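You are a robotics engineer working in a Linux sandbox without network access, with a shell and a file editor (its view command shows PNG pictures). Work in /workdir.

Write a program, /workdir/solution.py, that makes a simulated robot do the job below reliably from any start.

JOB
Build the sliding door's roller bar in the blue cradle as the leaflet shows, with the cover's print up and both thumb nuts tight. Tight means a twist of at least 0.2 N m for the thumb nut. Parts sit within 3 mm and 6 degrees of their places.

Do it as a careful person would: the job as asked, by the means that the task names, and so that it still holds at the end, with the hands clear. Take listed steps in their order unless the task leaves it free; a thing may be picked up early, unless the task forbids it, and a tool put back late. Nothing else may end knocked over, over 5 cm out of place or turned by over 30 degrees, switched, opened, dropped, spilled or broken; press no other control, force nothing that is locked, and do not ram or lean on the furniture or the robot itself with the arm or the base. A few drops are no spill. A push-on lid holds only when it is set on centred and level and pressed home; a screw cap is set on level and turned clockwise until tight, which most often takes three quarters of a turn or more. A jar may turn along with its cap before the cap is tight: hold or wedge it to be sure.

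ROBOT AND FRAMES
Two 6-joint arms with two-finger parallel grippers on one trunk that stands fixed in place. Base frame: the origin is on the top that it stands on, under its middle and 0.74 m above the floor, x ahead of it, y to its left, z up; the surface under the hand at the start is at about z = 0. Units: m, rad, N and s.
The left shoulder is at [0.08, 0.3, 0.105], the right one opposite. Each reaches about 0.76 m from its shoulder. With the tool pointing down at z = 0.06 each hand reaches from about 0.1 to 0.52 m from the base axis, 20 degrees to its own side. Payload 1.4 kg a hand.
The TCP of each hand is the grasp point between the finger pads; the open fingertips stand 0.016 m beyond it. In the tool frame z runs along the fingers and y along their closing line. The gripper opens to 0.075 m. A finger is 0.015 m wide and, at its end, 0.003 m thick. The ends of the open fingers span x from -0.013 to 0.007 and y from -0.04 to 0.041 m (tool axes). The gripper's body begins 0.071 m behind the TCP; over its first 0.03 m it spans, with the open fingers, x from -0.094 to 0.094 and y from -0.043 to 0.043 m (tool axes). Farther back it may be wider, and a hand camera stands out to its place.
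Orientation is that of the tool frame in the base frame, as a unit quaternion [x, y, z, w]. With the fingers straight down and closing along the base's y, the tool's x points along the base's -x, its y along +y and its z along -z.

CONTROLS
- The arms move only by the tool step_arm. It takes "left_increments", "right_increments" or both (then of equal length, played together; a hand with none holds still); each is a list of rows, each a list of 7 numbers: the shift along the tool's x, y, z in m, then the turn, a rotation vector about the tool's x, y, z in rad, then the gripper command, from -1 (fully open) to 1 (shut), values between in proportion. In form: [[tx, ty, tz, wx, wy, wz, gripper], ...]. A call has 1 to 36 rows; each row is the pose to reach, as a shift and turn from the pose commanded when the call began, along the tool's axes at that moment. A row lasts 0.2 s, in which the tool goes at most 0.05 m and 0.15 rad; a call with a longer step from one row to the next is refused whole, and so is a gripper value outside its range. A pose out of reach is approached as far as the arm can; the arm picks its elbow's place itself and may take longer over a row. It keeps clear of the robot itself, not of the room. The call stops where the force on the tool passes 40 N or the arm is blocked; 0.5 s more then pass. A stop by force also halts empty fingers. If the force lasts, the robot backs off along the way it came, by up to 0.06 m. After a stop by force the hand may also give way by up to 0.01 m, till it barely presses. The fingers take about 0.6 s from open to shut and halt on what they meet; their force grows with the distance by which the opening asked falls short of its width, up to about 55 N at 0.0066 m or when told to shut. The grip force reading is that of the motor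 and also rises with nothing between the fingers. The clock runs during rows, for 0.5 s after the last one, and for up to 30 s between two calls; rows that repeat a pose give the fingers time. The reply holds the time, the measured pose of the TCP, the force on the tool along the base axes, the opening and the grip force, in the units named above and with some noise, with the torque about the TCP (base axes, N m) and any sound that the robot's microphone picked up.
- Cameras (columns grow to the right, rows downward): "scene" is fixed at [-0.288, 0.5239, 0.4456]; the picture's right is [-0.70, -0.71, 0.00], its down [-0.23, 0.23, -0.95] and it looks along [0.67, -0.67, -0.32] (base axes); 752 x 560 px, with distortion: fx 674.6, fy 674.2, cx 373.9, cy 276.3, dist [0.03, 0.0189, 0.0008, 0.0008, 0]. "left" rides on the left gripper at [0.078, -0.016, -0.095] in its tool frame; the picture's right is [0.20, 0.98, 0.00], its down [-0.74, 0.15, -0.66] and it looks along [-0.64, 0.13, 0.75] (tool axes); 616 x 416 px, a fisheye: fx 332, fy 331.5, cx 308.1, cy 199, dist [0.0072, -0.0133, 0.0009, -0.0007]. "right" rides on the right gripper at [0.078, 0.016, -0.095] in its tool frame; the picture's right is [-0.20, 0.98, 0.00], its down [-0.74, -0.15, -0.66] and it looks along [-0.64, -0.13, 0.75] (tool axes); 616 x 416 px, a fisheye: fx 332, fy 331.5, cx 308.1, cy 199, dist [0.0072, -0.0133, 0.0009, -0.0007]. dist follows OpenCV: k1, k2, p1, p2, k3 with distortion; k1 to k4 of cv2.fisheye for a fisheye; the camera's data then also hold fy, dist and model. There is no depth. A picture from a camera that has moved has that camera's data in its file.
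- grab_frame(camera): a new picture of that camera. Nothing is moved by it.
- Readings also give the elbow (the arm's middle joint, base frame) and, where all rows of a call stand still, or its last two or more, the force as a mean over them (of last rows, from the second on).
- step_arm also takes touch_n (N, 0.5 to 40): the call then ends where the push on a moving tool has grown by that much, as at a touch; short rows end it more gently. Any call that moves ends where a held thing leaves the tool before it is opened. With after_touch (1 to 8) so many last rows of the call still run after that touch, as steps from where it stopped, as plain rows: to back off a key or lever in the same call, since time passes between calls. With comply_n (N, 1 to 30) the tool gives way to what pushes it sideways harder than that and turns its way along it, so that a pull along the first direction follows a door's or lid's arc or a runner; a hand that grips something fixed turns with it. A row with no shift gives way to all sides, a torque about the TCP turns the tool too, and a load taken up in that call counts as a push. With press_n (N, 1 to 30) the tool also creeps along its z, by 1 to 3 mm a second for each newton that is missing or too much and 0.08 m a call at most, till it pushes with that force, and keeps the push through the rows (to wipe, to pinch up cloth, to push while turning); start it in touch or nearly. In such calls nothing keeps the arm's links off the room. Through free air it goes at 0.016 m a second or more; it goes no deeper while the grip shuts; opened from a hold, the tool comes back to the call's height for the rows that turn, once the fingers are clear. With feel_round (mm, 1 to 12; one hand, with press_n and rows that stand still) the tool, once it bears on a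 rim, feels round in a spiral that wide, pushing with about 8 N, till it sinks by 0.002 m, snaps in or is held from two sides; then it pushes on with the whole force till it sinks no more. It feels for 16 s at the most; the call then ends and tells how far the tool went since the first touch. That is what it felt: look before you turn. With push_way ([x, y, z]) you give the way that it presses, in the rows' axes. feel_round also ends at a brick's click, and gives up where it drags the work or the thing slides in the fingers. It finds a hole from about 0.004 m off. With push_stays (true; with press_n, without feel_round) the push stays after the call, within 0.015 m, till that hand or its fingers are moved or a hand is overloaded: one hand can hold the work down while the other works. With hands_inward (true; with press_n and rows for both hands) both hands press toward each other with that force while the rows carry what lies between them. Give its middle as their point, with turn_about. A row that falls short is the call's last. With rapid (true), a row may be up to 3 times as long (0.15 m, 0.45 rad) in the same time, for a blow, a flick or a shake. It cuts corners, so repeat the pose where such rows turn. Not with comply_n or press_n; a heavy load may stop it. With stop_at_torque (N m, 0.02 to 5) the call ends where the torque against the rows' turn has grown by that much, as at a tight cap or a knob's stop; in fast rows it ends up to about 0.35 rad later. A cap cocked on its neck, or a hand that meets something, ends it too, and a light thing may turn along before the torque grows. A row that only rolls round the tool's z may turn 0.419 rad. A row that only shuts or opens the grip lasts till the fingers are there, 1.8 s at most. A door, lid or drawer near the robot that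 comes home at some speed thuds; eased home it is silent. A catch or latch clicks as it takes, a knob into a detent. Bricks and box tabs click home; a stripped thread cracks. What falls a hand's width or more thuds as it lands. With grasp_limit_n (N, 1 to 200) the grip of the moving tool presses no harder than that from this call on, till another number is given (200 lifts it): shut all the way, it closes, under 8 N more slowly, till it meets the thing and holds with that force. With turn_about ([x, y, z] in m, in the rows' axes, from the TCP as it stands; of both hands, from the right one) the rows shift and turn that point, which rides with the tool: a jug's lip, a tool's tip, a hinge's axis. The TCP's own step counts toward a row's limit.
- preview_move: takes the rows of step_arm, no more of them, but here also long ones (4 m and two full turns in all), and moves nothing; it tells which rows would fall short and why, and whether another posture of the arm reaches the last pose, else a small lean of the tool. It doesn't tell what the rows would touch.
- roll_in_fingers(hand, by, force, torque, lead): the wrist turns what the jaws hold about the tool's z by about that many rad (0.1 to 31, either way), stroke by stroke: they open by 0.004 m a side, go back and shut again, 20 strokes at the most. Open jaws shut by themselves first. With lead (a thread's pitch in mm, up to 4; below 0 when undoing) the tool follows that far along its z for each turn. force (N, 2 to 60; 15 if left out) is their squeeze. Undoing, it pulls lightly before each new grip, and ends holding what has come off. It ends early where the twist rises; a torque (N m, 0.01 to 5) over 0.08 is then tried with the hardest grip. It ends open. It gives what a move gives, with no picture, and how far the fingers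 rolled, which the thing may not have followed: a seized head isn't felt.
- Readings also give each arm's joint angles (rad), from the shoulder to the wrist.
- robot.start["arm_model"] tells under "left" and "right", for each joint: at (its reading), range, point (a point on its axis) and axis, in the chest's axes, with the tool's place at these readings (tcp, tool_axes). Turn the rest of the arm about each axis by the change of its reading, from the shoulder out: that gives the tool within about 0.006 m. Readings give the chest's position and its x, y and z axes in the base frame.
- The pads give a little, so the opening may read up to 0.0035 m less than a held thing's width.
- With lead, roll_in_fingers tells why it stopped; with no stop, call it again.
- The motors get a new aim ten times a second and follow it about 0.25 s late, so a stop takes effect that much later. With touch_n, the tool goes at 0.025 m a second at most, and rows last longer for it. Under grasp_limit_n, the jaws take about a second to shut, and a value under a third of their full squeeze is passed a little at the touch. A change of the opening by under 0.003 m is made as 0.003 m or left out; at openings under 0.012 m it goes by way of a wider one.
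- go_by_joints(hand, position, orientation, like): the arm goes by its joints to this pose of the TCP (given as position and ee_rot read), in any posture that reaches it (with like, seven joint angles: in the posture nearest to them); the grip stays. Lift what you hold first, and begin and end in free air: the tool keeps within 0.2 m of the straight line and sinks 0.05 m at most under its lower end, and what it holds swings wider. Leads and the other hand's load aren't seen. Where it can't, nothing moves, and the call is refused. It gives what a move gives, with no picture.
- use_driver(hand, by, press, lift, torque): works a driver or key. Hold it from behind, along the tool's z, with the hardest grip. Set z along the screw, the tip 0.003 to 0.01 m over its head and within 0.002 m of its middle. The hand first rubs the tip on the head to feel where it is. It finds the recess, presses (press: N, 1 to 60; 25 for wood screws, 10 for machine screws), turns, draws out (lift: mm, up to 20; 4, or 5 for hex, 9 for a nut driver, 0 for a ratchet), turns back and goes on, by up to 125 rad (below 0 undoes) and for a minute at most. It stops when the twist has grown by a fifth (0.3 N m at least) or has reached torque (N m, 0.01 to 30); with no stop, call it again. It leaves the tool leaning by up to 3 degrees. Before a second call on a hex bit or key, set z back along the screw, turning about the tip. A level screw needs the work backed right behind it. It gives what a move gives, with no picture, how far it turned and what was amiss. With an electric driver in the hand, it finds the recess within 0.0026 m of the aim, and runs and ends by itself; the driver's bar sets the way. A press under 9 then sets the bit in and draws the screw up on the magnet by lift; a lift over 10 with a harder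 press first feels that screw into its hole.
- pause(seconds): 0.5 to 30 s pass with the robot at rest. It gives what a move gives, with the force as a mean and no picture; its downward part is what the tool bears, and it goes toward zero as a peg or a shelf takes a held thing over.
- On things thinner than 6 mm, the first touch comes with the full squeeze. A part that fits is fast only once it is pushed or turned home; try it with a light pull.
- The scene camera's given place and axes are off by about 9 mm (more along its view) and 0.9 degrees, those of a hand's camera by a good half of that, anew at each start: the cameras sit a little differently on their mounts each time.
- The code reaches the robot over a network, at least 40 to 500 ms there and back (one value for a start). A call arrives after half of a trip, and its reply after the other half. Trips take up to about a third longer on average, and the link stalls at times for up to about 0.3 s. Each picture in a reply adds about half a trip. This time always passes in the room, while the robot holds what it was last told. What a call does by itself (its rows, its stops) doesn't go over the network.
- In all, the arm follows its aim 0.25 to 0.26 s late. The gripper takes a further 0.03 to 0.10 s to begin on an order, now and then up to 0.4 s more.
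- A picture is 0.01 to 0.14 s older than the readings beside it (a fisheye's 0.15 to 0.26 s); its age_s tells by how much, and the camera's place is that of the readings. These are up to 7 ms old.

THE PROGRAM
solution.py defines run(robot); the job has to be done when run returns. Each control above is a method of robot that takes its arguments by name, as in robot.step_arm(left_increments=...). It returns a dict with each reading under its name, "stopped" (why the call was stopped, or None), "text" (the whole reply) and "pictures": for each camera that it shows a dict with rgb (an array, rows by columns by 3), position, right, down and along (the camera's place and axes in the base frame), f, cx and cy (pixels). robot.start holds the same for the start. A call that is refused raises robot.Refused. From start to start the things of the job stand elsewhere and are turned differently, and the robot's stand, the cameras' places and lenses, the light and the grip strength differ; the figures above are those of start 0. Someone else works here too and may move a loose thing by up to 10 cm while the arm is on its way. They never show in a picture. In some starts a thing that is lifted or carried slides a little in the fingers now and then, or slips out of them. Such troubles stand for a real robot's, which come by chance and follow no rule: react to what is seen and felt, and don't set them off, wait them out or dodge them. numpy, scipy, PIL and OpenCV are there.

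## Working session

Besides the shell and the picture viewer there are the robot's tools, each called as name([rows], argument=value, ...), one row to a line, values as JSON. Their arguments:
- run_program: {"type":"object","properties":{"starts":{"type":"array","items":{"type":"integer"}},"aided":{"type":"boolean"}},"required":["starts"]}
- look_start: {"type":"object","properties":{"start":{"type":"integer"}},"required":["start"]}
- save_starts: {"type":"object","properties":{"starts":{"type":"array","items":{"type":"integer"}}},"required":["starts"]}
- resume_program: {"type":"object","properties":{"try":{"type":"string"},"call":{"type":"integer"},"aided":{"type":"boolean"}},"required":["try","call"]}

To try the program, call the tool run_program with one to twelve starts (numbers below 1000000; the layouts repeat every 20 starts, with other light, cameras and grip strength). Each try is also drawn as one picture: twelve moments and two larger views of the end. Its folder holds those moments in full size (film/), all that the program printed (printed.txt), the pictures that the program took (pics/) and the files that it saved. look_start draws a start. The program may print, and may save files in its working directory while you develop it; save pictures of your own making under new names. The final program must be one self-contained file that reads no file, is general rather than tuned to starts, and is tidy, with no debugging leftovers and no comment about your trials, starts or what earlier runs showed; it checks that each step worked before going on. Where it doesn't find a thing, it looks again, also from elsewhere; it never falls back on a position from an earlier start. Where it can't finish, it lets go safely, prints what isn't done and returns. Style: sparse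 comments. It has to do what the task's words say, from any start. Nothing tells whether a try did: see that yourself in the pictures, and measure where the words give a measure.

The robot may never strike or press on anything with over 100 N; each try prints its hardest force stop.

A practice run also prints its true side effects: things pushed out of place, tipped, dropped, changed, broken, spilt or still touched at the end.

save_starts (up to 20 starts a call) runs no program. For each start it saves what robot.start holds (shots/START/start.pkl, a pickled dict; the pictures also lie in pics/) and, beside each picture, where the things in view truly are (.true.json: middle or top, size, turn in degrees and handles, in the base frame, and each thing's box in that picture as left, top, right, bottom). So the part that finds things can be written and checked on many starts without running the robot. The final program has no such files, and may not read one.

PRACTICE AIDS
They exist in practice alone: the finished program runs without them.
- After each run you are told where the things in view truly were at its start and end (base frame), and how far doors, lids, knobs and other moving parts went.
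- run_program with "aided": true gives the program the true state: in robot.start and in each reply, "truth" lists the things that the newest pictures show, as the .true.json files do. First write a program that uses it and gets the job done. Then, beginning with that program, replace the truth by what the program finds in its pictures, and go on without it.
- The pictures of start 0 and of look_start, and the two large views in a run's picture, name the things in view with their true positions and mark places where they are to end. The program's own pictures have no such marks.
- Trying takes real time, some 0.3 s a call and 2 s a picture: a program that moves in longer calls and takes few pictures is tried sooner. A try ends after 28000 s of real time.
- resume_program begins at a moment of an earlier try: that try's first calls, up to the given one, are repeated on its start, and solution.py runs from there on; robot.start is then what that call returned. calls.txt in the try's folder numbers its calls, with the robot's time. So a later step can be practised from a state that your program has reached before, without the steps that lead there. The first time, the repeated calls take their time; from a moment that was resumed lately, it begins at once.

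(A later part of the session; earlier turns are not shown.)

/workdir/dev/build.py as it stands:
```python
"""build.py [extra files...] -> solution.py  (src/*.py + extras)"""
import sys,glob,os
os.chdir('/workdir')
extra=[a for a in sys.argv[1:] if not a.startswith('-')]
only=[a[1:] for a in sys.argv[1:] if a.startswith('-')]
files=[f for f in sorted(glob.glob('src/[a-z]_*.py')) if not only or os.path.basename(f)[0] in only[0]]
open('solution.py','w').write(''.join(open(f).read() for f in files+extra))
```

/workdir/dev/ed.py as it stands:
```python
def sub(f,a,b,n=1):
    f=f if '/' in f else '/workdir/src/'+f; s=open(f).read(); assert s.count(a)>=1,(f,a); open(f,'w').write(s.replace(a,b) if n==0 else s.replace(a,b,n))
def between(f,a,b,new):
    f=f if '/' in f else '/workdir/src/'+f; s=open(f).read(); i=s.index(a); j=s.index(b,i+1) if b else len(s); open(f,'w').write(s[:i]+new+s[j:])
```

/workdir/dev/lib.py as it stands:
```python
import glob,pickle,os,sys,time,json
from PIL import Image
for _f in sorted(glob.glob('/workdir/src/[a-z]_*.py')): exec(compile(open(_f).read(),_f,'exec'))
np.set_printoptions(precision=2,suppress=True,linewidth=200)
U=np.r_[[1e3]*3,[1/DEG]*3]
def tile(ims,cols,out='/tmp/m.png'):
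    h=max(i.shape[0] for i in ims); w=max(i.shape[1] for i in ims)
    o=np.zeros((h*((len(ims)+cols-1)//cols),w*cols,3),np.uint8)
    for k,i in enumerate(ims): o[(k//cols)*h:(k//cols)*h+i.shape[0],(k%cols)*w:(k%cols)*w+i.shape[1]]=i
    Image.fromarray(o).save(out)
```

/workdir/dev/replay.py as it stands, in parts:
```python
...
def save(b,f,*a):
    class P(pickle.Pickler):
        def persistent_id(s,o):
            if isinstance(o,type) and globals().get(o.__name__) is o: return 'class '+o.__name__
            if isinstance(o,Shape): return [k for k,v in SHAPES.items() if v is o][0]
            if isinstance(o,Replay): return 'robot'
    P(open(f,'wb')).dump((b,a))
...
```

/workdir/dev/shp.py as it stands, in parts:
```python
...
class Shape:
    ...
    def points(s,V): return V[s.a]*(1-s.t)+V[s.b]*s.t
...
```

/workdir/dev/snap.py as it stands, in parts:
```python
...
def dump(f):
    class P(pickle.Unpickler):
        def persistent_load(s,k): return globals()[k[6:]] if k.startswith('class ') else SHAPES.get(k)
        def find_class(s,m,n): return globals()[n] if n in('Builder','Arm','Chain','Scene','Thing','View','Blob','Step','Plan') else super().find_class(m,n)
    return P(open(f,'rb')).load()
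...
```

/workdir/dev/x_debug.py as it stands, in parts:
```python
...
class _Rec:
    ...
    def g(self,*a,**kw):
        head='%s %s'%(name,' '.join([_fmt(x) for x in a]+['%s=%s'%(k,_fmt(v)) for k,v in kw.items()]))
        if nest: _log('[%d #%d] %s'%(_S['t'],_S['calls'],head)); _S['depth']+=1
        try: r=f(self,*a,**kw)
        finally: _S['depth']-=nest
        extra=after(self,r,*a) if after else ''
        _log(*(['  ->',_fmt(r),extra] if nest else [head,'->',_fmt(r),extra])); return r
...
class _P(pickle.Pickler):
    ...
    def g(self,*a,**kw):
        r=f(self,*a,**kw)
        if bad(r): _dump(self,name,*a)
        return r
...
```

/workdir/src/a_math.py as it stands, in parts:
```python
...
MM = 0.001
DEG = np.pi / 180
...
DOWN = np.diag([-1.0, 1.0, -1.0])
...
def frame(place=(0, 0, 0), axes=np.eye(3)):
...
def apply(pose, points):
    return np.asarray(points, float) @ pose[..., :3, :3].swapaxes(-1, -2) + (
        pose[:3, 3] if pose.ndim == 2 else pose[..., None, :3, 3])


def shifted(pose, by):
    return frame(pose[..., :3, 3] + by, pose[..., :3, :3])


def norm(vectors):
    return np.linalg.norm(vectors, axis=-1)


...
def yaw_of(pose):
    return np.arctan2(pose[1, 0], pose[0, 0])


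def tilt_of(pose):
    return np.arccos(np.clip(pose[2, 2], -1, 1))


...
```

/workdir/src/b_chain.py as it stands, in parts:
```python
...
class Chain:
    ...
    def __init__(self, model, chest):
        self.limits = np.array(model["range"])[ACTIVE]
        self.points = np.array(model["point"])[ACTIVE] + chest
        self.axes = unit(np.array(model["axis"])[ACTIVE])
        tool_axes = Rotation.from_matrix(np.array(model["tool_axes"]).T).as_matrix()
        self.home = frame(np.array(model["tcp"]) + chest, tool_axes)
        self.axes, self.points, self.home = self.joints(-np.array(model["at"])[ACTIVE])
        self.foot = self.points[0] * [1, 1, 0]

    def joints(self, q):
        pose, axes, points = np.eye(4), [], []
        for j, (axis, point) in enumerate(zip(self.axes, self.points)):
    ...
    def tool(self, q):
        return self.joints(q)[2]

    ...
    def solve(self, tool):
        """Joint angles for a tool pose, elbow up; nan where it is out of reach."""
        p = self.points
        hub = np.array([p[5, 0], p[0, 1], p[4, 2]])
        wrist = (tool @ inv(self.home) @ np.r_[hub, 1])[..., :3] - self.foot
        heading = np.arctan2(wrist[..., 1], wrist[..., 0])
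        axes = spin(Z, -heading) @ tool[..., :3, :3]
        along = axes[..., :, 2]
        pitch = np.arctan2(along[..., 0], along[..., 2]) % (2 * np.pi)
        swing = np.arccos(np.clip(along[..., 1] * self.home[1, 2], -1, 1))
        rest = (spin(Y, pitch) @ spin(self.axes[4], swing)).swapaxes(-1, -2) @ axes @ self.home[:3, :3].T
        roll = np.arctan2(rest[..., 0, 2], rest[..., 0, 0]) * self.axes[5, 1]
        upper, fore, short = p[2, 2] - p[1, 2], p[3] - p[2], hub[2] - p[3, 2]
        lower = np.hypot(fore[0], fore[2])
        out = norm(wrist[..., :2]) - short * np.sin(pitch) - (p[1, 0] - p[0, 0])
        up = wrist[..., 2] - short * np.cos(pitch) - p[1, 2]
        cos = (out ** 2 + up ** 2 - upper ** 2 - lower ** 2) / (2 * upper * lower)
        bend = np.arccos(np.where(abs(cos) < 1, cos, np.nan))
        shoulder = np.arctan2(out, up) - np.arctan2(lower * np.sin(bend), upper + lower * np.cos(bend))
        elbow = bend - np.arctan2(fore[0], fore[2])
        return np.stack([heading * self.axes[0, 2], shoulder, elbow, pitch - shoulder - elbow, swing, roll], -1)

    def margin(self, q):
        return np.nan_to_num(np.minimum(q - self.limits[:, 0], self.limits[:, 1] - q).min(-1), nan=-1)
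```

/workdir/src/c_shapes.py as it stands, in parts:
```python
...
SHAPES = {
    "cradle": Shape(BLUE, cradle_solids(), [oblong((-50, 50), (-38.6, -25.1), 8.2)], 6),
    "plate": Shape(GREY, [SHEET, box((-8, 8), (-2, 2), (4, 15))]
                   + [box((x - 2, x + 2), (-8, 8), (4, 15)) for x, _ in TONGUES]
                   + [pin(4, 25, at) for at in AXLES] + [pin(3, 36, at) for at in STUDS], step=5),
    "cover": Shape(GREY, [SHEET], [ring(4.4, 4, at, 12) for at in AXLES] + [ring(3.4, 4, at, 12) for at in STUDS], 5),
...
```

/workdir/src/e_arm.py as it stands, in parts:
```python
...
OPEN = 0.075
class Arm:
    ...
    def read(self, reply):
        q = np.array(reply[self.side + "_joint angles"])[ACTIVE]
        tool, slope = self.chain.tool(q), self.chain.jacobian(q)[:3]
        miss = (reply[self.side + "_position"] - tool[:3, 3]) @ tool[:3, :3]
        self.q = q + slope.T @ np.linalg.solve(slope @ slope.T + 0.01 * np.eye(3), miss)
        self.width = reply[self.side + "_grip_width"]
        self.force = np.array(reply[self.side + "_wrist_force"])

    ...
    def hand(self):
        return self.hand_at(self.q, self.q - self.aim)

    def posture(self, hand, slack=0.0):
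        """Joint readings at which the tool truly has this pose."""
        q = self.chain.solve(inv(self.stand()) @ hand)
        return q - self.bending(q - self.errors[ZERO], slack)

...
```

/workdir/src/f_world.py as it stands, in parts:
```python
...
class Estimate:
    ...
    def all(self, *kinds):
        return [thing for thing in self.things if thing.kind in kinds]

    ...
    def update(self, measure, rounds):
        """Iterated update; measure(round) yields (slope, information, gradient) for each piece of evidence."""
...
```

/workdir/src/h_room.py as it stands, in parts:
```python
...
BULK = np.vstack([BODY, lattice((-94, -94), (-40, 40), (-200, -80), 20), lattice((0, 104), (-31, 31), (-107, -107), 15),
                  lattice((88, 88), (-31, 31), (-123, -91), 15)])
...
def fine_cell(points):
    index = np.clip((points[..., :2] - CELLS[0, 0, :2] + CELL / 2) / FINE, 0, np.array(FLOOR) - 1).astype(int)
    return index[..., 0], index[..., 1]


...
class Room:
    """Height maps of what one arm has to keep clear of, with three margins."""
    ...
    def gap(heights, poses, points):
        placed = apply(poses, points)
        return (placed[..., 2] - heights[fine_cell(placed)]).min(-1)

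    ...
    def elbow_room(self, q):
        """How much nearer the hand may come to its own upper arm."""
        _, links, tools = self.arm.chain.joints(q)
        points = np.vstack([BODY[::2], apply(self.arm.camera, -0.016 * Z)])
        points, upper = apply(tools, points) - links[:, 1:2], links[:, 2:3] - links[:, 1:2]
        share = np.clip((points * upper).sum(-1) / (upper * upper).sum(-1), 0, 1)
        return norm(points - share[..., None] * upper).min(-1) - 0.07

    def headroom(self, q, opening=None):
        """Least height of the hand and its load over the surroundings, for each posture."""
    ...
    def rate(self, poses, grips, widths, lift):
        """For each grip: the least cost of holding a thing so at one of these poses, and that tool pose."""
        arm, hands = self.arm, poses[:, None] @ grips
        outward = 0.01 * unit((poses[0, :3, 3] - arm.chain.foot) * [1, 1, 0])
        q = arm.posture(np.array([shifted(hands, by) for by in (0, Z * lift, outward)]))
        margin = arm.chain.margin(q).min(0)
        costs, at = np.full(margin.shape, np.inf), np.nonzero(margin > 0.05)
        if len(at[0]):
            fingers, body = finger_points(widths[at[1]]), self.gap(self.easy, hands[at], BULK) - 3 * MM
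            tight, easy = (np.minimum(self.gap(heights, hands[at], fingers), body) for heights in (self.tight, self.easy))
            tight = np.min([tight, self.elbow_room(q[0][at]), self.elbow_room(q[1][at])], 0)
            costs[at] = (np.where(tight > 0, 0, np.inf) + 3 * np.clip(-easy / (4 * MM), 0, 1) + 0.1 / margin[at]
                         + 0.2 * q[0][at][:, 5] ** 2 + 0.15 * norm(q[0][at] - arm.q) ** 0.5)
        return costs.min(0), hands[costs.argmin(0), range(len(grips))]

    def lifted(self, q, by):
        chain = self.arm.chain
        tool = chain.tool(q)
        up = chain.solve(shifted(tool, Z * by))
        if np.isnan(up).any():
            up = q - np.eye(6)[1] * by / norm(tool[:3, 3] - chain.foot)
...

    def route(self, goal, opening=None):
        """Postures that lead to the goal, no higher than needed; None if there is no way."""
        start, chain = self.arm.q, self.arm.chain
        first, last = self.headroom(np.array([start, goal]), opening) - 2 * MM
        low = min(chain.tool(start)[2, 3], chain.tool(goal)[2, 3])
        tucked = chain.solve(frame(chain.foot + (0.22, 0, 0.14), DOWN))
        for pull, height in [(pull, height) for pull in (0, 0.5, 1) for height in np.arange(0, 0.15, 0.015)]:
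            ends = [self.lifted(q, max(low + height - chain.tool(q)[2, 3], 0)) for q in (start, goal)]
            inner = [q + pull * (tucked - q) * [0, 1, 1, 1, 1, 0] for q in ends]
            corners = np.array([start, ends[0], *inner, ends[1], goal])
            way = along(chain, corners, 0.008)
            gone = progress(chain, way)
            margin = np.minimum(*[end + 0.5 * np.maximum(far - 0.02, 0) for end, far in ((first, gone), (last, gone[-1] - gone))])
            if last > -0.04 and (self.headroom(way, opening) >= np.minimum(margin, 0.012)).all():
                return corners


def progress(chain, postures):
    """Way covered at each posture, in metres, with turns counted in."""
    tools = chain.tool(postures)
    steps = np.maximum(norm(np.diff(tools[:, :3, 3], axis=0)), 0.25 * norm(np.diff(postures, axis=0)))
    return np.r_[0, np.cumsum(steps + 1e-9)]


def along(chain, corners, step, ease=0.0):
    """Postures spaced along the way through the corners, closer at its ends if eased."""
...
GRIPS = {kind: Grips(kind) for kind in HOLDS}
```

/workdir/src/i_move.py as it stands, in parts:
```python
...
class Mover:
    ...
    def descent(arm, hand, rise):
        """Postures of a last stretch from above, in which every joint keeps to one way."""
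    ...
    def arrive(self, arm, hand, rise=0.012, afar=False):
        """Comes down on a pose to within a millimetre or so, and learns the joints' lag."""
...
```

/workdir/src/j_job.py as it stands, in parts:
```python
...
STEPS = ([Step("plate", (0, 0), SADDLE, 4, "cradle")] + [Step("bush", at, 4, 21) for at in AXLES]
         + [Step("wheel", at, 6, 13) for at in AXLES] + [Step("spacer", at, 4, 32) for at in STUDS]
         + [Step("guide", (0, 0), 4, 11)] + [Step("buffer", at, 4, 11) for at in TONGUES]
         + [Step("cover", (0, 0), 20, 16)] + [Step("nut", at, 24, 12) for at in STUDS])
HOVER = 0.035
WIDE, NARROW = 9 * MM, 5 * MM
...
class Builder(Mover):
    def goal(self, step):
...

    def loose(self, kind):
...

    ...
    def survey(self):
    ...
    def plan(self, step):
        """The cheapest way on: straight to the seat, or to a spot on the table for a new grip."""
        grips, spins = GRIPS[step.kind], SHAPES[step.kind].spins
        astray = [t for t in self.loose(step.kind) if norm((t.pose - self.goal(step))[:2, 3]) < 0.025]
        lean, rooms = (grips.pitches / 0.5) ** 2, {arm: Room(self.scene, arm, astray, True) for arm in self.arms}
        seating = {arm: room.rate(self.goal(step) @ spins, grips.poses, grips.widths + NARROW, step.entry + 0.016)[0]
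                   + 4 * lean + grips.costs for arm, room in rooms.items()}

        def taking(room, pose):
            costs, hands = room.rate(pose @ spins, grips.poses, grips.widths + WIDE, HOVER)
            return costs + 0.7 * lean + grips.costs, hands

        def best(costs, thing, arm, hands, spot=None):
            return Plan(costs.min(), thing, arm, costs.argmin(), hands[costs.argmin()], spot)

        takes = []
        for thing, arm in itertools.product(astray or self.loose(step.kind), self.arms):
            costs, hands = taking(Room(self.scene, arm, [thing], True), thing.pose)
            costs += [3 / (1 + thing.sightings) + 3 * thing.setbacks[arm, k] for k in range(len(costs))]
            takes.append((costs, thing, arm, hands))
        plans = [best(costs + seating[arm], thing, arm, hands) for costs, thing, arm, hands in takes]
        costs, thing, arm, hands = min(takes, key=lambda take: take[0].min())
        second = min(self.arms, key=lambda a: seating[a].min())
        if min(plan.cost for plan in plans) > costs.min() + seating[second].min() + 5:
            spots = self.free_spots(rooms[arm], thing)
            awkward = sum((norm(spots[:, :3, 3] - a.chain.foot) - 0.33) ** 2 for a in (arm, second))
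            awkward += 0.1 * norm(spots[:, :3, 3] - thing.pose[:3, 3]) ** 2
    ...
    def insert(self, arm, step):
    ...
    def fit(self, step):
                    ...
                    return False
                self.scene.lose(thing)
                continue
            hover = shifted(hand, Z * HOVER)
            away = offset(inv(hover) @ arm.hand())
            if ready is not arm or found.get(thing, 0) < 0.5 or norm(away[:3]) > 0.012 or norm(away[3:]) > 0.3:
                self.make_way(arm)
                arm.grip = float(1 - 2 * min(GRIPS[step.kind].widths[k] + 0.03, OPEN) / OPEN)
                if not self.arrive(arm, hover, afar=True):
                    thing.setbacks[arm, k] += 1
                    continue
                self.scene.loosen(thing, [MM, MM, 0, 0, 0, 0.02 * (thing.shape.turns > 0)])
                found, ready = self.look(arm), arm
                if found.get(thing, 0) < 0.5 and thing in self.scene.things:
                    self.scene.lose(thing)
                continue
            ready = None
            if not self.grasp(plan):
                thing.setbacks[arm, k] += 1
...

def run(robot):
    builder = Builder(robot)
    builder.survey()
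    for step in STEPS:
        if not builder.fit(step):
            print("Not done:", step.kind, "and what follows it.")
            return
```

```bash
cd /workdir
cat > dev/t20.py <<'E'
import sys; sys.path.insert(0,'/workdir/dev')
from snap import *
ims=[]
for f in sys.argv[1:]:
    b,a=dump(f); arm,hand=a[:2]; room=Room(b.scene,arm); last=b.descent(arm,hand,0.012); goal=last[0]; ch=arm.chain
    op=max(arm.width, OPEN * (1 - arm.grip) / 2)
    print(f,arm.side,'q',arm.q,'goal',goal,'margin',ch.margin(last).min(),'head',room.headroom(np.array([arm.q,goal]),op)*1e3,'elbow',room.elbow_room(np.array([arm.q,goal]))*1e3)
    print(' from',arm.hand()[:3,3]*1e3,'to',hand[:3,3]*1e3, 'other',[o.hand()[:3,3]*1e3 for o in b.arms if o is not arm])
    start=arm.q; low = min(ch.tool(start)[2, 3], ch.tool(goal)[2, 3]); tucked = ch.solve(frame(ch.foot + (0.22, 0, 0.14), DOWN))
    for pull,height in [(0,0),(0,.06),(0,.135),(.5,.06),(1,.135)]:
        ends = [room.lifted(q, max(low + height - ch.tool(q)[2, 3], 0)) for q in (start, goal)]
        inner = [q + pull * (tucked - q) * [0, 1, 1, 1, 1, 0] for q in ends]
        way = along(ch, np.array([start, ends[0], *inner, ends[1], goal]), 0.03)
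        print(' ',pull,height,(room.headroom(way,op)*1e3).round().astype(int))
    im=cv2.applyColorMap(np.clip(room.wide/0.15*255,0,255).astype(np.uint8),cv2.COLORMAP_TURBO)[...,::-1].copy()
    for T,c in((arm.hand(),(255,255,255)),(hand,(255,0,255))):
        i,j=fine_cell(apply(T,BULK)); im[i,j]=c
    ims.append(im[::-1,::-1])
tile(ims,2)
E
rm -f /tmp/m.png; python3 dev/t20.py runs/014*/dump*arrive.pkl; cat src/g_scene.py
```

```text
CELL = 5 * MM
CELLS = grid(np.arange(-0.3, 1.0, CELL), np.arange(-0.9, 0.9, CELL), [0.0]).reshape(260, 360, 3)
LOOSE = np.array([0.05, 0.05, 0.1 * MM, 0.002, 0.002, 0.3])
TRACE = [8, 5, 3, 2, 1.5]


def cell_of(points):
    index = np.clip((points[..., :2] - CELLS[0, 0, :2]) / CELL + 0.5, 0, np.array(CELLS.shape[:2]) - 1).astype(int)
    return index[..., 0], index[..., 1]


def spread_out(cells, by):
    size = 2 * round(by / CELL) + 1
    return cv2.dilate(cells.astype(np.float32), cv2.getStructuringElement(cv2.MORPH_ELLIPSE, (size, size)))


class Scene(Estimate):
    """Finds things in pictures, and keeps a map of what the ground looked like."""

    def __init__(self, arms):
        super().__init__(arms)
        self.views, self.lens = [], {}
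        self.votes = np.zeros(CELLS.shape[:2] + (HIDDEN,), np.float32)
        self.trodden = np.any([norm(CELLS - at) < 0.16 for at in (0, *[arm.chain.foot for arm in arms])], 0)

    def identify(self, view, blob):
        best = 0.0, None, None
        for kind in KINDS_OF[blob.colour]:
            shape = SHAPES[kind]
            for yaw in np.arange(0, 360 / shape.turns, 12) * DEG if shape.turns else [0]:
                pose = flat(*view.ground(blob.middle, shape.middle[2]) - spin(Z, yaw) @ shape.middle, yaw)
                fit = blob.overlap(view.outline(shape, view.sees(pose)))
                if fit > best[0]:
                    best = fit, kind, pose
        return best

    def register(self, view):
        self.travelled(view.arm, view.q)
        pairs = self.pair(view, view.blobs)
        self.centre_on(view, pairs)
        for thing, _ in pairs:
            thing.sightings += 1
        return pairs

    def discover(self, view, pairs):
        """Adds the things that are new, or that this picture shows to be other than was thought."""
        known = {blob: thing for thing, blob in pairs}
        for blob in view.blobs:
            fit, kind, pose = self.identify(view, blob) if blob.bare > 0.4 else (0, None, None)
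            if fit < 0.74 or view.range(pose) > 0.65:
                continue
            if blob in known and fit < 0.07 + blob.overlap(view.outline(known[blob].shape, view.sees(known[blob].pose))):
                continue
            alike = [t for t in self.all(*KINDS_OF[blob.colour]) if t.holder in (None, view.arm)]
            rivals = [t for t, pixel in zip(alike, self.spots(view, alike)[0])
                      if norm(pixel - blob.middle) < 0.9 * blob.area ** 0.5]
            covered = [(t.shape, view.sees(t.pose)) for t in self.all(*LONG) if not t.holder]
            if self.in_sight(view, SHAPES[kind], view.sees(pose), SHAPES[kind].face, covered).mean() < 0.7:
                continue
            if not any(t.fitted or t.holder or t.nearest < 0.7 * view.range(pose) for t in rivals):
                for rival in rivals:
                    self.forget(rival)
                thing = self.add(Thing(kind, pose), LOOSE * [1, 1, 1, 1, 1, SHAPES[kind].turns > 0])
                thing.nearest = view.range(pose)
                self.centre_on(view, [(thing, blob)])

    def doubt(self, view, thing):
        """How many pixels a thing may lie off its expected place in the picture."""
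        (pose, chain), = self.sights(view, [thing])
        local = view.slope(pose, thing.shape.face[:8])[1].reshape(-1, 6) @ chain
        return np.sqrt(((local @ self.cov) * local).sum(1).mean())

    def refine(self, view):
        near = [t for t in self.things if t.holder is view.arm or not t.holder
                and view.range(t.pose) < 0.33 + 2 * t.shape.radius and self.doubt(view, t) < 12
                and (view.colour_at(apply(view.sees(t.pose), t.shape.face)) != HIDDEN).any()]
        found = self.trace(view, near, TRACE)
        for thing in [t for t, share in found.items() if share > 0.75 and not t.holder]:
            thing.nearest = min(thing.nearest, view.range(thing.pose))
        return found

    def lose(self, thing):
        """Forgets a thing that isn't where it was, and marks the ground around as worth another look."""
        self.votes[norm(CELLS - thing.pose[:3, 3] * [1, 1, 0]) < 0.11 + thing.shape.radius] *= 0.1
        self.views = self.views if thing.kind in SMALL else []
        self.forget(thing)

    def drop_vanished(self, view):
        blockers = self.blockers(view)
        for thing in [t for t in self.things if not (t.holder or t.fitted) and view.range(t.pose) < 0.5]:
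            pose = view.sees(thing.pose)
            colours = view.colour_at(apply(pose, thing.shape.face))
            colours = colours[self.in_sight(view, thing.shape, pose, thing.shape.face, blockers) & (colours != HIDDEN)]
            small = min(thing.shape.size[:2]) * view.focal[0] / view.range(thing.pose) < 3 * self.doubt(view, thing)
            if len(colours) > 0.4 * len(thing.shape.face) and (colours == TABLE).mean() > 0.6 and not small:
                self.lose(thing)

    def absorb(self, view):
        self.discover(view, self.register(view))
        found = self.refine(view)
        self.drop_vanished(view)
        self.vote(view)
        return found

    def settle_in(self, views):
        """Takes in the first pictures, beginning with those that overlap most."""
        for arm in self.arms:
            own = [view for view in views if view.arm is arm]
            self.fit_mount(own)
            tones = np.vstack([view.ground_tones() for view in own])
            arm.table = np.median(tones, 0)
            for spread in (2, 1, 1):
                arm.table = np.median(tones[(abs(tones - arm.table) < np.array([0.4, 0.05, 0.07]) * spread).all(1)], 0)
            for view in own:
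                view.classify()
            self.lens[arm] = own[0]
        waiting = list(views)
        while waiting:
            view = max(waiting, key=lambda v: (len(self.pair(v, v.blobs)), sum(b.bare > 0.5 for b in v.blobs)))
            waiting.remove(view)
            self.discover(view, self.register(view))
        for view in views:
            self.absorb(view)

    def vote(self, view):
        """Notes each cell's colour on the map, leaving out the things that are known."""
        known = np.zeros_like(view.colours)
        for shape, pose in self.blockers(view):
            known |= view.silhouette(shape, pose)
        view = copy.copy(view)
        colours, view.colours = view.colours, np.where(cv2.dilate(known, np.ones((7, 7))), HIDDEN, view.colours)
        seen = apply(inv(view.pose), CELLS)
        shown = np.where(norm(seen) < 0.7, view.colour_at(seen), HIDDEN)
        where = np.nonzero(shown != HIDDEN)
        self.votes[where] *= 0.85
        self.votes[(*where, shown[where])] += 1
        view.colours = colours
        self.views = self.views[-23:] + [view]

    def footprint(self, things, margin):
        cells = np.zeros(CELLS.shape[:2])
        for thing in things:
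            cells[cell_of(apply(thing.pose, thing.shape.top))] = 1
        return spread_out(cells, margin) > 0

    def terrain(self):
        """Heights of what isn't known: wide patches of no table are taken as tall, narrow ones as low clutter."""
        table, total = self.votes[..., TABLE], self.votes.sum(2)
        self.trodden |= self.footprint([t for t in self.all(*LONG) if not t.holder], 0.025)
        depth = cv2.distanceTransform((~self.trodden & (table <= 0.4 * total)).astype(np.uint8), cv2.DIST_L2, 3) * CELL
        return 4 * np.maximum(depth - 0.02, 0), np.float32(0.016) * (total > 2 * table + 0.5)

    def strips(self, shape):
        """Places on the map where a strip of this size and colour may lie, the likeliest first."""
        share = self.votes[..., shape.colour] / (self.votes.sum(2) + 0.2)
        cells = grid(*[np.arange(-40, 41) * CELL] * 2, [0.0]).reshape(81, 81, 3)
        yaws, scores, (length, width) = np.arange(0, 180, 5) * DEG, [], shape.size[:2]
        for yaw in yaws:
            x, y, _ = np.moveaxis(cells @ spin(Z, yaw), 2, 0)
            zones = [(abs(x) < length / 2) & (abs(y - off) < width / 3) for off in (0, width + 0.005, -width - 0.005)]
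            inside, one, two = (cv2.filter2D(share, -1, zone / zone.sum()) for zone in zones)
            scores.append(inside - np.maximum(one, two))
        score, turn = np.max(scores, 0), np.argmax(scores, 0)
        peaks = np.argwhere((score == spread_out(score, 0.06)) & (score > 0.3))
        return [flat(*CELLS[i, j], yaws[turn[i, j]]) for i, j in sorted(peaks, key=lambda p: -score[tuple(p)])[:5]]

    def fit_strip(self, shape, pose, views, spread):
        """The pose near this one at which the thing's colour fills its outline and ends there."""
        half, top = shape.size[:2] / 2, shape.solids[0][:, 2].max()
        rim = np.vstack([grid(np.linspace(-1, 1, 18), (-1, 1)), grid((-1, 1), np.linspace(-0.8, 0.8, 6))])
        outward = np.where(np.arange(len(rim))[:, None] < 36, [0, 1], [1, 0]) * rim
        inner, outer = (np.vstack([np.c_[rim * half + outward * gap * MM, np.full(len(rim), top - 2 * MM)] for gap in gaps])
                        for gaps in ((-2, -5, -12), (3, 6, 14)))
        random, mean, cov = np.random.default_rng(0), np.zeros(6), np.diag(spread ** 2)
        for _ in range(12):
            steps = random.multivariate_normal(mean, cov, 150)
            poses = pose @ frame(steps[:, :3], Rotation.from_rotvec(steps[:, 3:]).as_matrix())
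            score = 100 * np.minimum(apply(poses, shape.solids[0])[..., 2].min(1) + 2 * MM, 0)
            for view in views:
                within, without = (view.colour_at(apply(view.sees(poses), points)) for points in (inner, outer))
                score += ((within == shape.colour).mean(1) - (within == TABLE).mean(1)
                          - (without == shape.colour).mean(1)) / len(views)
            best = steps[np.argsort(-score)[:20]]
            cov = 0.6 * (best - mean).T @ (best - mean) / 20 + 0.3 * cov
            mean = best.mean(0)
        return pose @ nudge(mean), score.max()

    def detail(self, shape, pose, views):
        """How well the pins or holes show where this pose has them."""
        hits = []
        for view in views:
            seen = view.sees(pose)
            index = self.visible_edges(view, shape, seen, view.gripper())[0]
            index = index[(shape.solid[index] < 0) | (shape.points[index, 2] > 10 * MM)]
            if len(index):
                miss, _, contrast = self.match(view, view.rgb.astype(np.float32), shape, seen, index, 1.5)[:3]
                hits += list(np.clip(contrast / 8, 0, 1) * (abs(miss) < 1.2))
        return np.sum(hits) / (len(hits) + 30)

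    def outlines(self, shape, spread):
        for pose in self.strips(shape):
            if any(t.shape.colour == shape.colour and norm((t.pose - pose)[:2, 3]) < 0.04 for t in self.all(*LONG)):
                continue
            pose = shifted(pose, Z * spread[2])
            shown = [(v.colour_at(apply(v.sees(pose), shape.face)) == shape.colour).mean() / v.range(pose)
                     for v in self.views]
            views = [self.views[k] for k in np.argsort(shown)[::-1][:6] if shown[k] > 0.3 * max(shown)]
            if len(views) > 1:
                pose, score = self.fit_strip(shape, pose, views, np.array(spread))
                if score > 0.3:
                    yield [pose, pose @ flat(0, 0, 0, np.pi)], views

    def adopt(self, kind, pose, spread, views):
        """Adds a long thing if its edges show in the pictures."""
        thing, shares = self.add(Thing(kind, pose), spread), [0]
        for view in views[:4]:
            self.register(view)
            shares.append(self.refine(view).get(thing, 0))
        if max(shares) < 0.5:
            self.forget(thing)
        else:
            thing.fitted = kind == "cradle"
            self.votes[self.footprint([thing], 0.03), thing.shape.colour] = 0

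    def find_long(self):
        if not self.all("cradle"):
            label = grid(np.arange(-45, 46, 5), (-35, -32, -29), [8]) * MM
            for poses, views in self.outlines(SHAPES["cradle"], [0.012, 0.006, 0, 0, 0, 0.03]):
                blue = [np.mean([v.colour_at(apply(v.sees(pose), label)) == BLUE for v in views])
                        - 0.2 * np.sign(pose[:3, 1] @ pose[:3, 3]) for pose in poses]
                self.adopt("cradle", poses[np.argmin(blue)], [0.005, 0.005, 0.1 * MM, 0.001, 0.0005, 0.02], views)
                break
        if len(self.all("plate", "cover")) < 2:
            for poses, views in self.outlines(SHAPES["cover"], [0.02, 0.008, 0.01, 0.25, 0.04, 0.04]):
                holes = [self.detail(SHAPES["cover"], pose, views) for pose in poses]
                pose = poses[np.argmax(holes)]
                kind = "plate" if self.detail(SHAPES["plate"], pose, views) > 0.64 * max(holes) else "cover"
                if max(holes) > 1.6 * min(holes) + 0.04 and not self.all(kind):
                    self.adopt(kind, pose, [0.005, 0.004, 0.004, 0.08, 0.02, 0.02], views)/workdir/src/h_room.py:25: RuntimeWarning: invalid value encountered in cast
  index = np.clip((points[..., :2] - CELLS[0, 0, :2] + CELL / 2) / FINE, 0, np.array(FLOOR) - 1).astype(int)
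Traceback (most recent call last):
  File "/workdir/dev/t20.py", line 7, in <module>
    print(f,arm.side,'q',arm.q,'goal',goal,'margin',ch.margin(last).min(),'head',room.headroom(np.array([arm.q,goal]),op)*1e3,'elbow',room.elbow_room(np.array([arm.q,goal]))*1e3)
                                                                                 ~~~~~~~~~~~~~^^^^^^^^^^^^^^^^^^^^^^^^^^^
  File "/workdir/src/h_room.py", line 84, in headroom
    return np.minimum(self.gap(self.wide, arm.hand_at(q), np.vstack(points)), 0.015 + 3 * self.elbow_room(q))
                      ~~~~~~~~^^^^^^^^^^^^^^^^^^^^^^^^^^^^^^^^^^^^^^^^^^^^^^
  File "/workdir/src/h_room.py", line 60, in gap
    return (placed[..., 2] - heights[fine_cell(placed)]).min(-1)
                             ~~~~~~~^^^^^^^^^^^^^^^^^^^
IndexError: index -9223372036854775808 is out of bounds for axis 0 with size 650
```

```bash
cd /workdir && python3 - <<'E'
s=open('dev/t20.py').read()
s=s.replace("    op=max(","    print(f,arm.side,'hand',hand[:3,3]*1e3,'r',norm((hand[:3,3]-ch.foot)[:2]),'pitch',tilt_of(hand@frame(axes=DOWN))/DEG,'post',arm.posture(hand),ch.margin(arm.posture(hand)),'up12',arm.posture(shifted(hand,Z*.012)),ch.margin(last))\n    if not ch.margin(last).min()>0: continue\n    op=max(").replace("tile(ims,2)","print(ch.limits.T)\nif ims: tile(ims,2)")
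open('dev/t20.py','w').write(s)
E
python3 dev/t20.py runs/014*/dump*arrive.pkl; grep -n "plan" runs/014_start13/log.txt runs/014_start3/log.txt runs/014_start5/log.txt | tail -40 | cut -c1-200 | grep -v "bush\|wheel"
```

```text
runs/014_start13/dump_50_arrive.pkl right hand [199.27 165.67  59.03] r 0.4858584855176365 pitch 10.149326280685747 post [ 1.28  1.04  0.49  1.35  1.54 -0.09] 0.18712629605720088 up12 [nan nan nan nan nan nan] [-1. -1. -1. -1. -1. -1. -1. -1. -1. -1.]
runs/014_start18/dump_215_arrive.pkl left hand [344.87 -71.85  96.43] r 0.46848726828090875 pitch 10.020190354971811 post [0.93 0.9  0.61 1.44 1.6  0.12] 0.0971449262109334 up12 [0.93 0.95 0.45 1.54 1.6  0.12] [-0.   -0.    0.01  0.03  0.05  0.07  0.08  0.09  0.09  0.1 ]
runs/014_start3/dump_216_arrive.pkl right hand [106.81 167.96  55.01] r 0.4703066022333076 pitch 0.024652865760802906 post [ 1.54  0.76  1.03  1.38  1.51 -1.89] 0.1582555637513845 up12 [ 1.54  0.76  0.98  1.43  1.51 -1.89] [0.11 0.11 0.12 0.13 0.14 0.14 0.15 0.15 0.16 0.16]
runs/014_start3/dump_216_arrive.pkl right q [ 0.16  0.03  1.92  1.07  1.52 -0.12] goal [ 1.54  0.78  0.98  1.43  1.5  -1.9 ] margin 0.10986968095353711 head [ 31.11 -94.93] elbow [ 67.99 142.92]
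 from [ 325.74 -257.15   89.91] to [106.81 167.96  55.01] other [array([168.05, 429.92, 143.73])]
  0 0 [ 31  26  27  19  36  48  37  31  37  36  49  50  39  49  61  69  66  63  60  56  52  46 -95]
  0 0.06 [  31   53   63   64   66   76   81   81   75   76   79   78   78   84   98  110  125  124  122  121  119  117  114    0 -384 -418 -442 -469 -479  -95]
  0 0.135 [  31   52   70   87  108  131  134  133  125  139  148  139  137  136  129  147  150  161  174  173  172  171  170  168  -67 -271 -280  124   92   58  -95]
  0.5 0.06 [  31   53   72   77   72   71   66   70   89   94   96   92   79   91  100  115  130  136  137  137  138 -292 -372 -373 -336  -81  123 -410 -418 -426 -442 -469 -479  -95]
  1 0.135 [  31   52   70   87  108  132  130  115  108   99   87   84   85   86   86   86  104  112  113  124  124  124  124  124  124 -364 -392 -422 -425 -408 -396 -394 -390 -381 -352 -331 -280  125   92
   58  -95]
[[-2.58 -1.54  0.03 -1.54  0.03 -2.06]
 [ 3.02  2.06  3.05  1.54  3.11  2.06]]
runs/014_start13/log.txt:17:  plan plate@[0 0] -> (4.9 plate[199 167   1] R 12 T[199 166  24] None) pitch 10 width 4
runs/014_start3/log.txt:17:  plan plate@[0 0] -> (8.05 plate[410 211  12] L 5 T[407 210  35] None) pitch 25 width 4
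runs/014_start3/log.txt:20:  plan plate@[0 0] -> (7.96 plate[409 213  12] L 5 T[406 211  35] None) pitch 25 width 4
runs/014_start3/log.txt:224:  plan spacer@[-75  12] -> (2.23 spacer[107 168   0] R 3 T[106 167  21] None) pitch 10 width 14
runs/014_start5/log.txt:4:  plan plate@[0 0] -> (13.1 plate[409 193   5] L 20 T[408 193  27] None) pitch 0 width 16
runs/014_start5/log.txt:16:    plan = self.plan(step)
```

```bash
cd /workdir && python3 - <<'E'
import sys; sys.path.insert(0,'dev')
from ed import *
sub('b_chain.py',"""        self.foot = self.points[0] * [1, 1, 0]
""","""        self.foot = self.points[0] * [1, 1, 0]
        self.straight = -np.arctan2(*(self.points[3] - self.points[2])[[0, 2]])
        self.limits[2, 0] = self.straight
""")
sub('b_chain.py',"elbow = bend - np.arctan2(fore[0], fore[2])","elbow = bend + self.straight")
sub('h_room.py',"""        q = arm.posture(np.array([shifted(hands, by) for by in (0, Z * lift, outward)]))
        margin = arm.chain.margin(q).min(0)
        costs, at = np.full(margin.shape, np.inf), np.nonzero(margin > 0.05)
""","""        q = arm.posture(np.array([shifted(hands, by) for by in (0, Z * (lift + 0.014), outward)]))
        margin = arm.chain.margin(q).min(0)
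        costs, at = np.full(margin.shape, np.inf), np.nonzero(margin > 0.04)
""")
sub('h_room.py',"""            tight = np.min([tight, self.elbow_room(q[0][at]), self.elbow_room(q[1][at])], 0)
""","""            above = self.gap(self.wide, shifted(hands[at], Z * lift), BULK)
            tight = np.min([tight, above, self.elbow_room(q[0][at]), self.elbow_room(q[1][at])], 0)
""")
between('h_room.py',"    def route(self","def progress",'''    def detours(self, start, goal):
        """Ways from one posture to another: ever higher, then drawn in, then at random."""
        chain, random = self.arm.chain, np.random.default_rng(0)
        heights = chain.tool(np.array([start, goal]))[:, 2, 3]
        tucked = chain.solve(frame(chain.foot + (0.22, 0, 0.14), DOWN))
        plain = [(pull, height, 0) for pull in (0, 0.5, 1) for height in np.arange(0, 0.15, 0.015)]
        for pull, height, stray in plain + list(np.c_[random.uniform(0, (0.7, 0.12), (400, 2)), np.linspace(0.3, 1, 400)]):
            ends = [self.lifted(q, max(heights.min() + height - z, 0)) for q, z in zip((start, goal), heights)]
            inner = np.array([q + pull * (tucked - q) * [0, 1, 1, 1, 1, 0] for q in ends])
            inner += stray * random.normal(0, (0.35, 0.15, 0.2, 0.2, 0, 0.8), (2, 6))
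            yield np.array([start, ends[0], *np.clip(inner, *(chain.limits + [0.04, -0.04]).T), ends[1], goal])

    def route(self, goal, opening=None):
        """Postures that lead to the goal; None if there is no way."""
        start, chain = self.arm.q, self.arm.chain
        first, last = self.headroom(np.array([start, goal]), opening) - 2 * MM
        for corners in self.detours(start, goal) if last > -0.04 else ():
            way = along(chain, corners, 0.008)
            gone = progress(chain, way)
            margin = np.minimum(first + 0.5 * np.maximum(gone - 0.02, 0), last + 0.5 * np.maximum(gone[-1] - gone - 0.02, 0))
            if all((self.headroom(way[::step], opening) >= np.minimum(margin[::step], 0.012)).all() for step in (8, 1)):
                return corners


''')
sub('j_job.py',"""                if not self.arrive(arm, hover, afar=True):
                    thing.setbacks[arm, k] += 1
""","""                if not self.arrive(arm, hover, afar=True):
                    thing.setbacks.update([arm, (arm, k)])
""")
sub('j_job.py',"thing.setbacks[arm, k] += 1","thing.setbacks.update([arm, (arm, k)])",0)
sub('j_job.py',"3 * thing.setbacks[arm, k] for k","2 * thing.setbacks[arm, k] + 1.5 * thing.setbacks[arm] for k")
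between('j_job.py',"\n\ndef run(robot)",None,'''
    def build(self, steps):
        for step in steps:
            if not self.fit(step):
                print("Not done:", step.kind, "and what follows it.")
                return


def run(robot):
    builder = Builder(robot)
    builder.survey()
    builder.build(STEPS)
''')
E
cat > dev/t21.py <<'E'
import sys; sys.path.insert(0,'/workdir/dev')
from snap import *
def load(f):
    b,a=dump(f)
    for arm in b.arms:
        c=arm.chain; c.straight=-np.arctan2(*(c.points[3]-c.points[2])[[0,2]]); c.limits[2,0]=c.straight
    return b,a
if __name__=='__main__':
  for f in sys.argv[1:]:
    b,(k,)=load(f); t=time.time(); p=b.plan(STEPS[k]); g=GRIPS[p.thing.kind]
    print(f,STEPS[k].kind,'%.2f'%p.cost,p.arm.side,p.thing.pose[:3,3]*1e3,'tilt %.0f'%(tilt_of(p.thing.pose)/DEG),'pitch',g.pitches[p.grip]/DEG,g.widths[p.grip],p.spot if p.spot is None else p.spot[:3,3],'%.1fs'%(time.time()-t), b.arms[0].chain.straight)
    from replay import save; save(b,f,k)
E
python3 dev/t21.py runs/014_start13/dump_49_fit.pkl runs/014_start18/dump_209_fit.pkl runs/014_start3/dump_216_fit.pkl runs/014_start5/dump_36_fit.pkl
```

```text
runs/014_start13/dump_49_fit.pkl plate 5.60 left [199.45 166.97   1.19] tilt 0 pitch 10.0 0.004 None 0.1s 0.24024024733707708
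runs/014_start18/dump_209_fit.pkl spacer 2.77 left [432.5  261.43  -0.02] tilt 0 pitch 18.0 0.014 None 0.1s 0.24021878297699403
runs/014_start3/dump_216_fit.pkl spacer 2.49 right [107.3  168.09   0.01] tilt 0 pitch 10.0 0.014 None 0.2s 0.24018663598898904
runs/014_start5/dump_36_fit.pkl plate 13.53 left [409.2  193.11   4.89] tilt 1 pitch 10.0 0.016 None 0.1s 0.2401302309275781
```

```bash
cd /workdir && cat > dev/t22.py <<'E'
import sys; sys.path.insert(0,'/workdir/dev')
from snap import *
b,(k,)=dump(sys.argv[1]); step=STEPS[k]; g=GRIPS[step.kind]; spins=SHAPES[step.kind].spins
print('pitch',(g.pitches/DEG).round().astype(int)); print('width',(g.widths*1e3).astype(int)); print('goal',b.goal(step)[:3,3],yaw_of(b.goal(step))/DEG)
for arm in b.arms:
    print(arm.side,'seat',Room(b.scene,arm,[],True).rate(b.goal(step)@spins,g.poses,g.widths+NARROW,step.entry+.016)[0].round(1))
    for t in b.loose(step.kind):
        print(arm.side,'take',t.pose[:3,3],yaw_of(t.pose)/DEG,Room(b.scene,arm,[t],True).rate(t.pose@spins,g.poses,g.widths+WIDE,HOVER)[0].round(1))
E
python3 dev/t22.py runs/014_start5/dump_36_fit.pkl
```

```text
pitch [-20 -10   0  10  18  25  31  36  41 -20 -10   0  10  18  25  31  36  41 -20 -10   0  10  18  25  31  36  41  45  49 -20 -10   0  10  18  25  31  36  41  45  49]
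width [ 4  4  4  4  4  4  4  4  4  4  4  4  4  4  4  4  4  4 16 16 16 16 16 16 16 16 16 16 16 16 16 16 16 16 16 16 16 16 16 16]
goal [ 0.33 -0.04  0.02] -88.89438966063987
left seat [inf inf inf 0.6 0.4 0.4 0.4 0.4 0.4 inf inf inf inf inf inf inf inf inf inf inf 1.6 0.7 0.6 0.6 0.6 0.6 0.5 0.5 0.6 2.6 inf inf inf inf inf inf inf inf inf inf]
left take [0.41 0.19 0.  ] 146.06865763569087 [inf inf inf inf inf inf inf inf inf inf 1.5 0.5 0.3 0.3 0.3 0.3 0.3 0.3 0.9 0.9 1.1 1.2 1.5 1.9 inf inf inf inf inf 0.9 0.8 0.8 0.8 0.8 0.8 0.8 0.8 0.9 0.9 1. ]
right seat [inf inf inf inf inf inf inf inf inf inf inf 0.8 0.6 0.5 0.5 0.5 0.5 0.5 inf inf 0.8 0.5 0.5 0.5 0.4 0.4 0.4 0.4 0.4 inf inf inf inf inf inf inf inf inf inf inf]
right take [0.41 0.19 0.  ] 146.06865763569087 [inf inf inf inf inf inf inf inf inf inf inf inf inf inf inf inf inf inf inf inf inf inf inf inf inf inf inf inf inf inf inf inf inf inf inf inf 0.6 0.4 0.3 0.3]
```

```bash
cd /workdir && python3 - <<'E'
import sys; sys.path.insert(0,'dev')
from ed import *
sub('j_job.py',"""        seating = {arm: room.rate(self.goal(step) @ spins, grips.poses, grips.widths + NARROW, step.entry + 0.016)[0]
                   + 4 * lean + grips.costs for arm, room in rooms.items()}
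""","""        slant = np.where(lean > 0, np.inf, 0) if step.kind == "nut" else 4 * lean
        seating = {arm: room.rate(self.goal(step) @ spins, grips.poses, grips.widths + NARROW, step.entry + 0.016)[0]
                   + slant + grips.costs for arm, room in rooms.items()}
""")
E
cat > dev/mk.sh <<'E'
#!/bin/bash
# mk.sh [dump files to resume from] : build solution.py with the debug harness
cd /workdir
if [ $# -gt 0 ]; then python3 -c "
import sys,os; print('\n_RESUME=%r'%[os.path.abspath(f) for f in sys.argv[1:]])" "$@" > /tmp/resume.py; python3 dev/build.py /tmp/resume.py dev/x_debug.py; else python3 dev/build.py dev/x_debug.py; fi
python3 -m py_compile solution.py
E
chmod +x dev/mk.sh; dev/mk.sh runs/014_start18/dump_209_fit.pkl runs/014_start3/dump_216_fit.pkl; head -3 runs/014_start18/calls.txt | cut -c1-150; sed -n 207,211p runs/014_start18/calls.txt | cut -c1-150
```

```text
1 0.8 s go_by_joints
2 4.2 s step_arm
3 5.1 s go_by_joints
207 484.9 s step_arm
208 486.1 s step_arm
209 486.2 s grab_frame
210 490.9 s step_arm
211 497.3 s step_arm
```

resume_program(try="014_start18", call=209, aided=true)

```text
start 18: the program ran to its end; ended at 1198 s after 170 calls; force stops 0; side effects: none; picture: runs/015_start18/film.png
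truly, at the start (base frame, m): axle plate middle [0.198, 0.084, 0.018], turned 91.0 degrees; flanged bush middle [0.389, 0.121, 0.008], turned 108.0 degrees; grooved wheel middle [0.227, -0.543, 0.006], turned -171.0 degrees; flanged bush middle [0.295, 0.089, 0.008], turned -161.0 degrees; flanged bush middle [0.272, -0.093, 0.008], turned 49.0 degrees; grooved wheel middle [0.25, -0.183, 0.006], turned -93.0 degrees; flanged bush middle [0.279, 0.233, 0.008], turned 24.0 degrees; grooved wheel middle [0.186, -0.116, 0.006], turned 82.0 degrees; spacer sleeve middle [0.434, 0.257, 0.008], turned -165.0 degrees; end buffer middle [0.129, 0.174, 0.008], turned 148.0 degrees; spacer sleeve middle [0.337, 0.129, 0.008], turned 140.0 degrees; end buffer middle [0.282, 0.139, 0.008], turned -82.0 degrees; track guide middle [0.477, -0.126, 0.008], turned 174.0 degrees; cover plate middle [0.484, -0.38, 0.016], turned -93.0 degrees; thumb nut middle [0.4, -0.237, 0.007], turned 82.0 degrees; thumb nut middle [0.302, -0.56, 0.007], turned 15.0 degrees
truly, at the end (base frame, m): axle plate middle [0.331, -0.15, 0.042], turned -90.0 degrees; flanged bush middle [0.321, -0.196, 0.036], turned 77.0 degrees; grooved wheel middle [0.322, -0.255, 0.036], turned -81.0 degrees; flanged bush middle [0.321, -0.045, 0.036], turned -175.0 degrees; grooved wheel middle [0.321, -0.195, 0.036], turned -125.0 degrees; flanged bush middle [0.321, -0.105, 0.036], turned 109.0 degrees; grooved wheel middle [0.322, -0.046, 0.036], turned -94.0 degrees; flanged bush middle [0.321, -0.255, 0.036], turned -29.0 degrees; grooved wheel middle [0.322, -0.105, 0.036], turned 68.0 degrees; spacer sleeve middle [0.343, -0.075, 0.036], turned 154.0 degrees; spacer sleeve middle [0.343, -0.226,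 0.036], turned 125.0 degrees; end buffer middle [0.331, -0.008, 0.036], turned -90.0 degrees; track guide middle [0.322, -0.15, 0.036], turned -90.0 degrees; cover plate middle [0.331, -0.151, 0.046], turned -90.0 degrees; thumb nut middle [0.342, -0.075, 0.061], turned 40.0 degrees; thumb nut middle [0.342, -0.225, 0.059], turned -150.0 degrees
calls 170 pics 52 sim 1198 cpu 15
```

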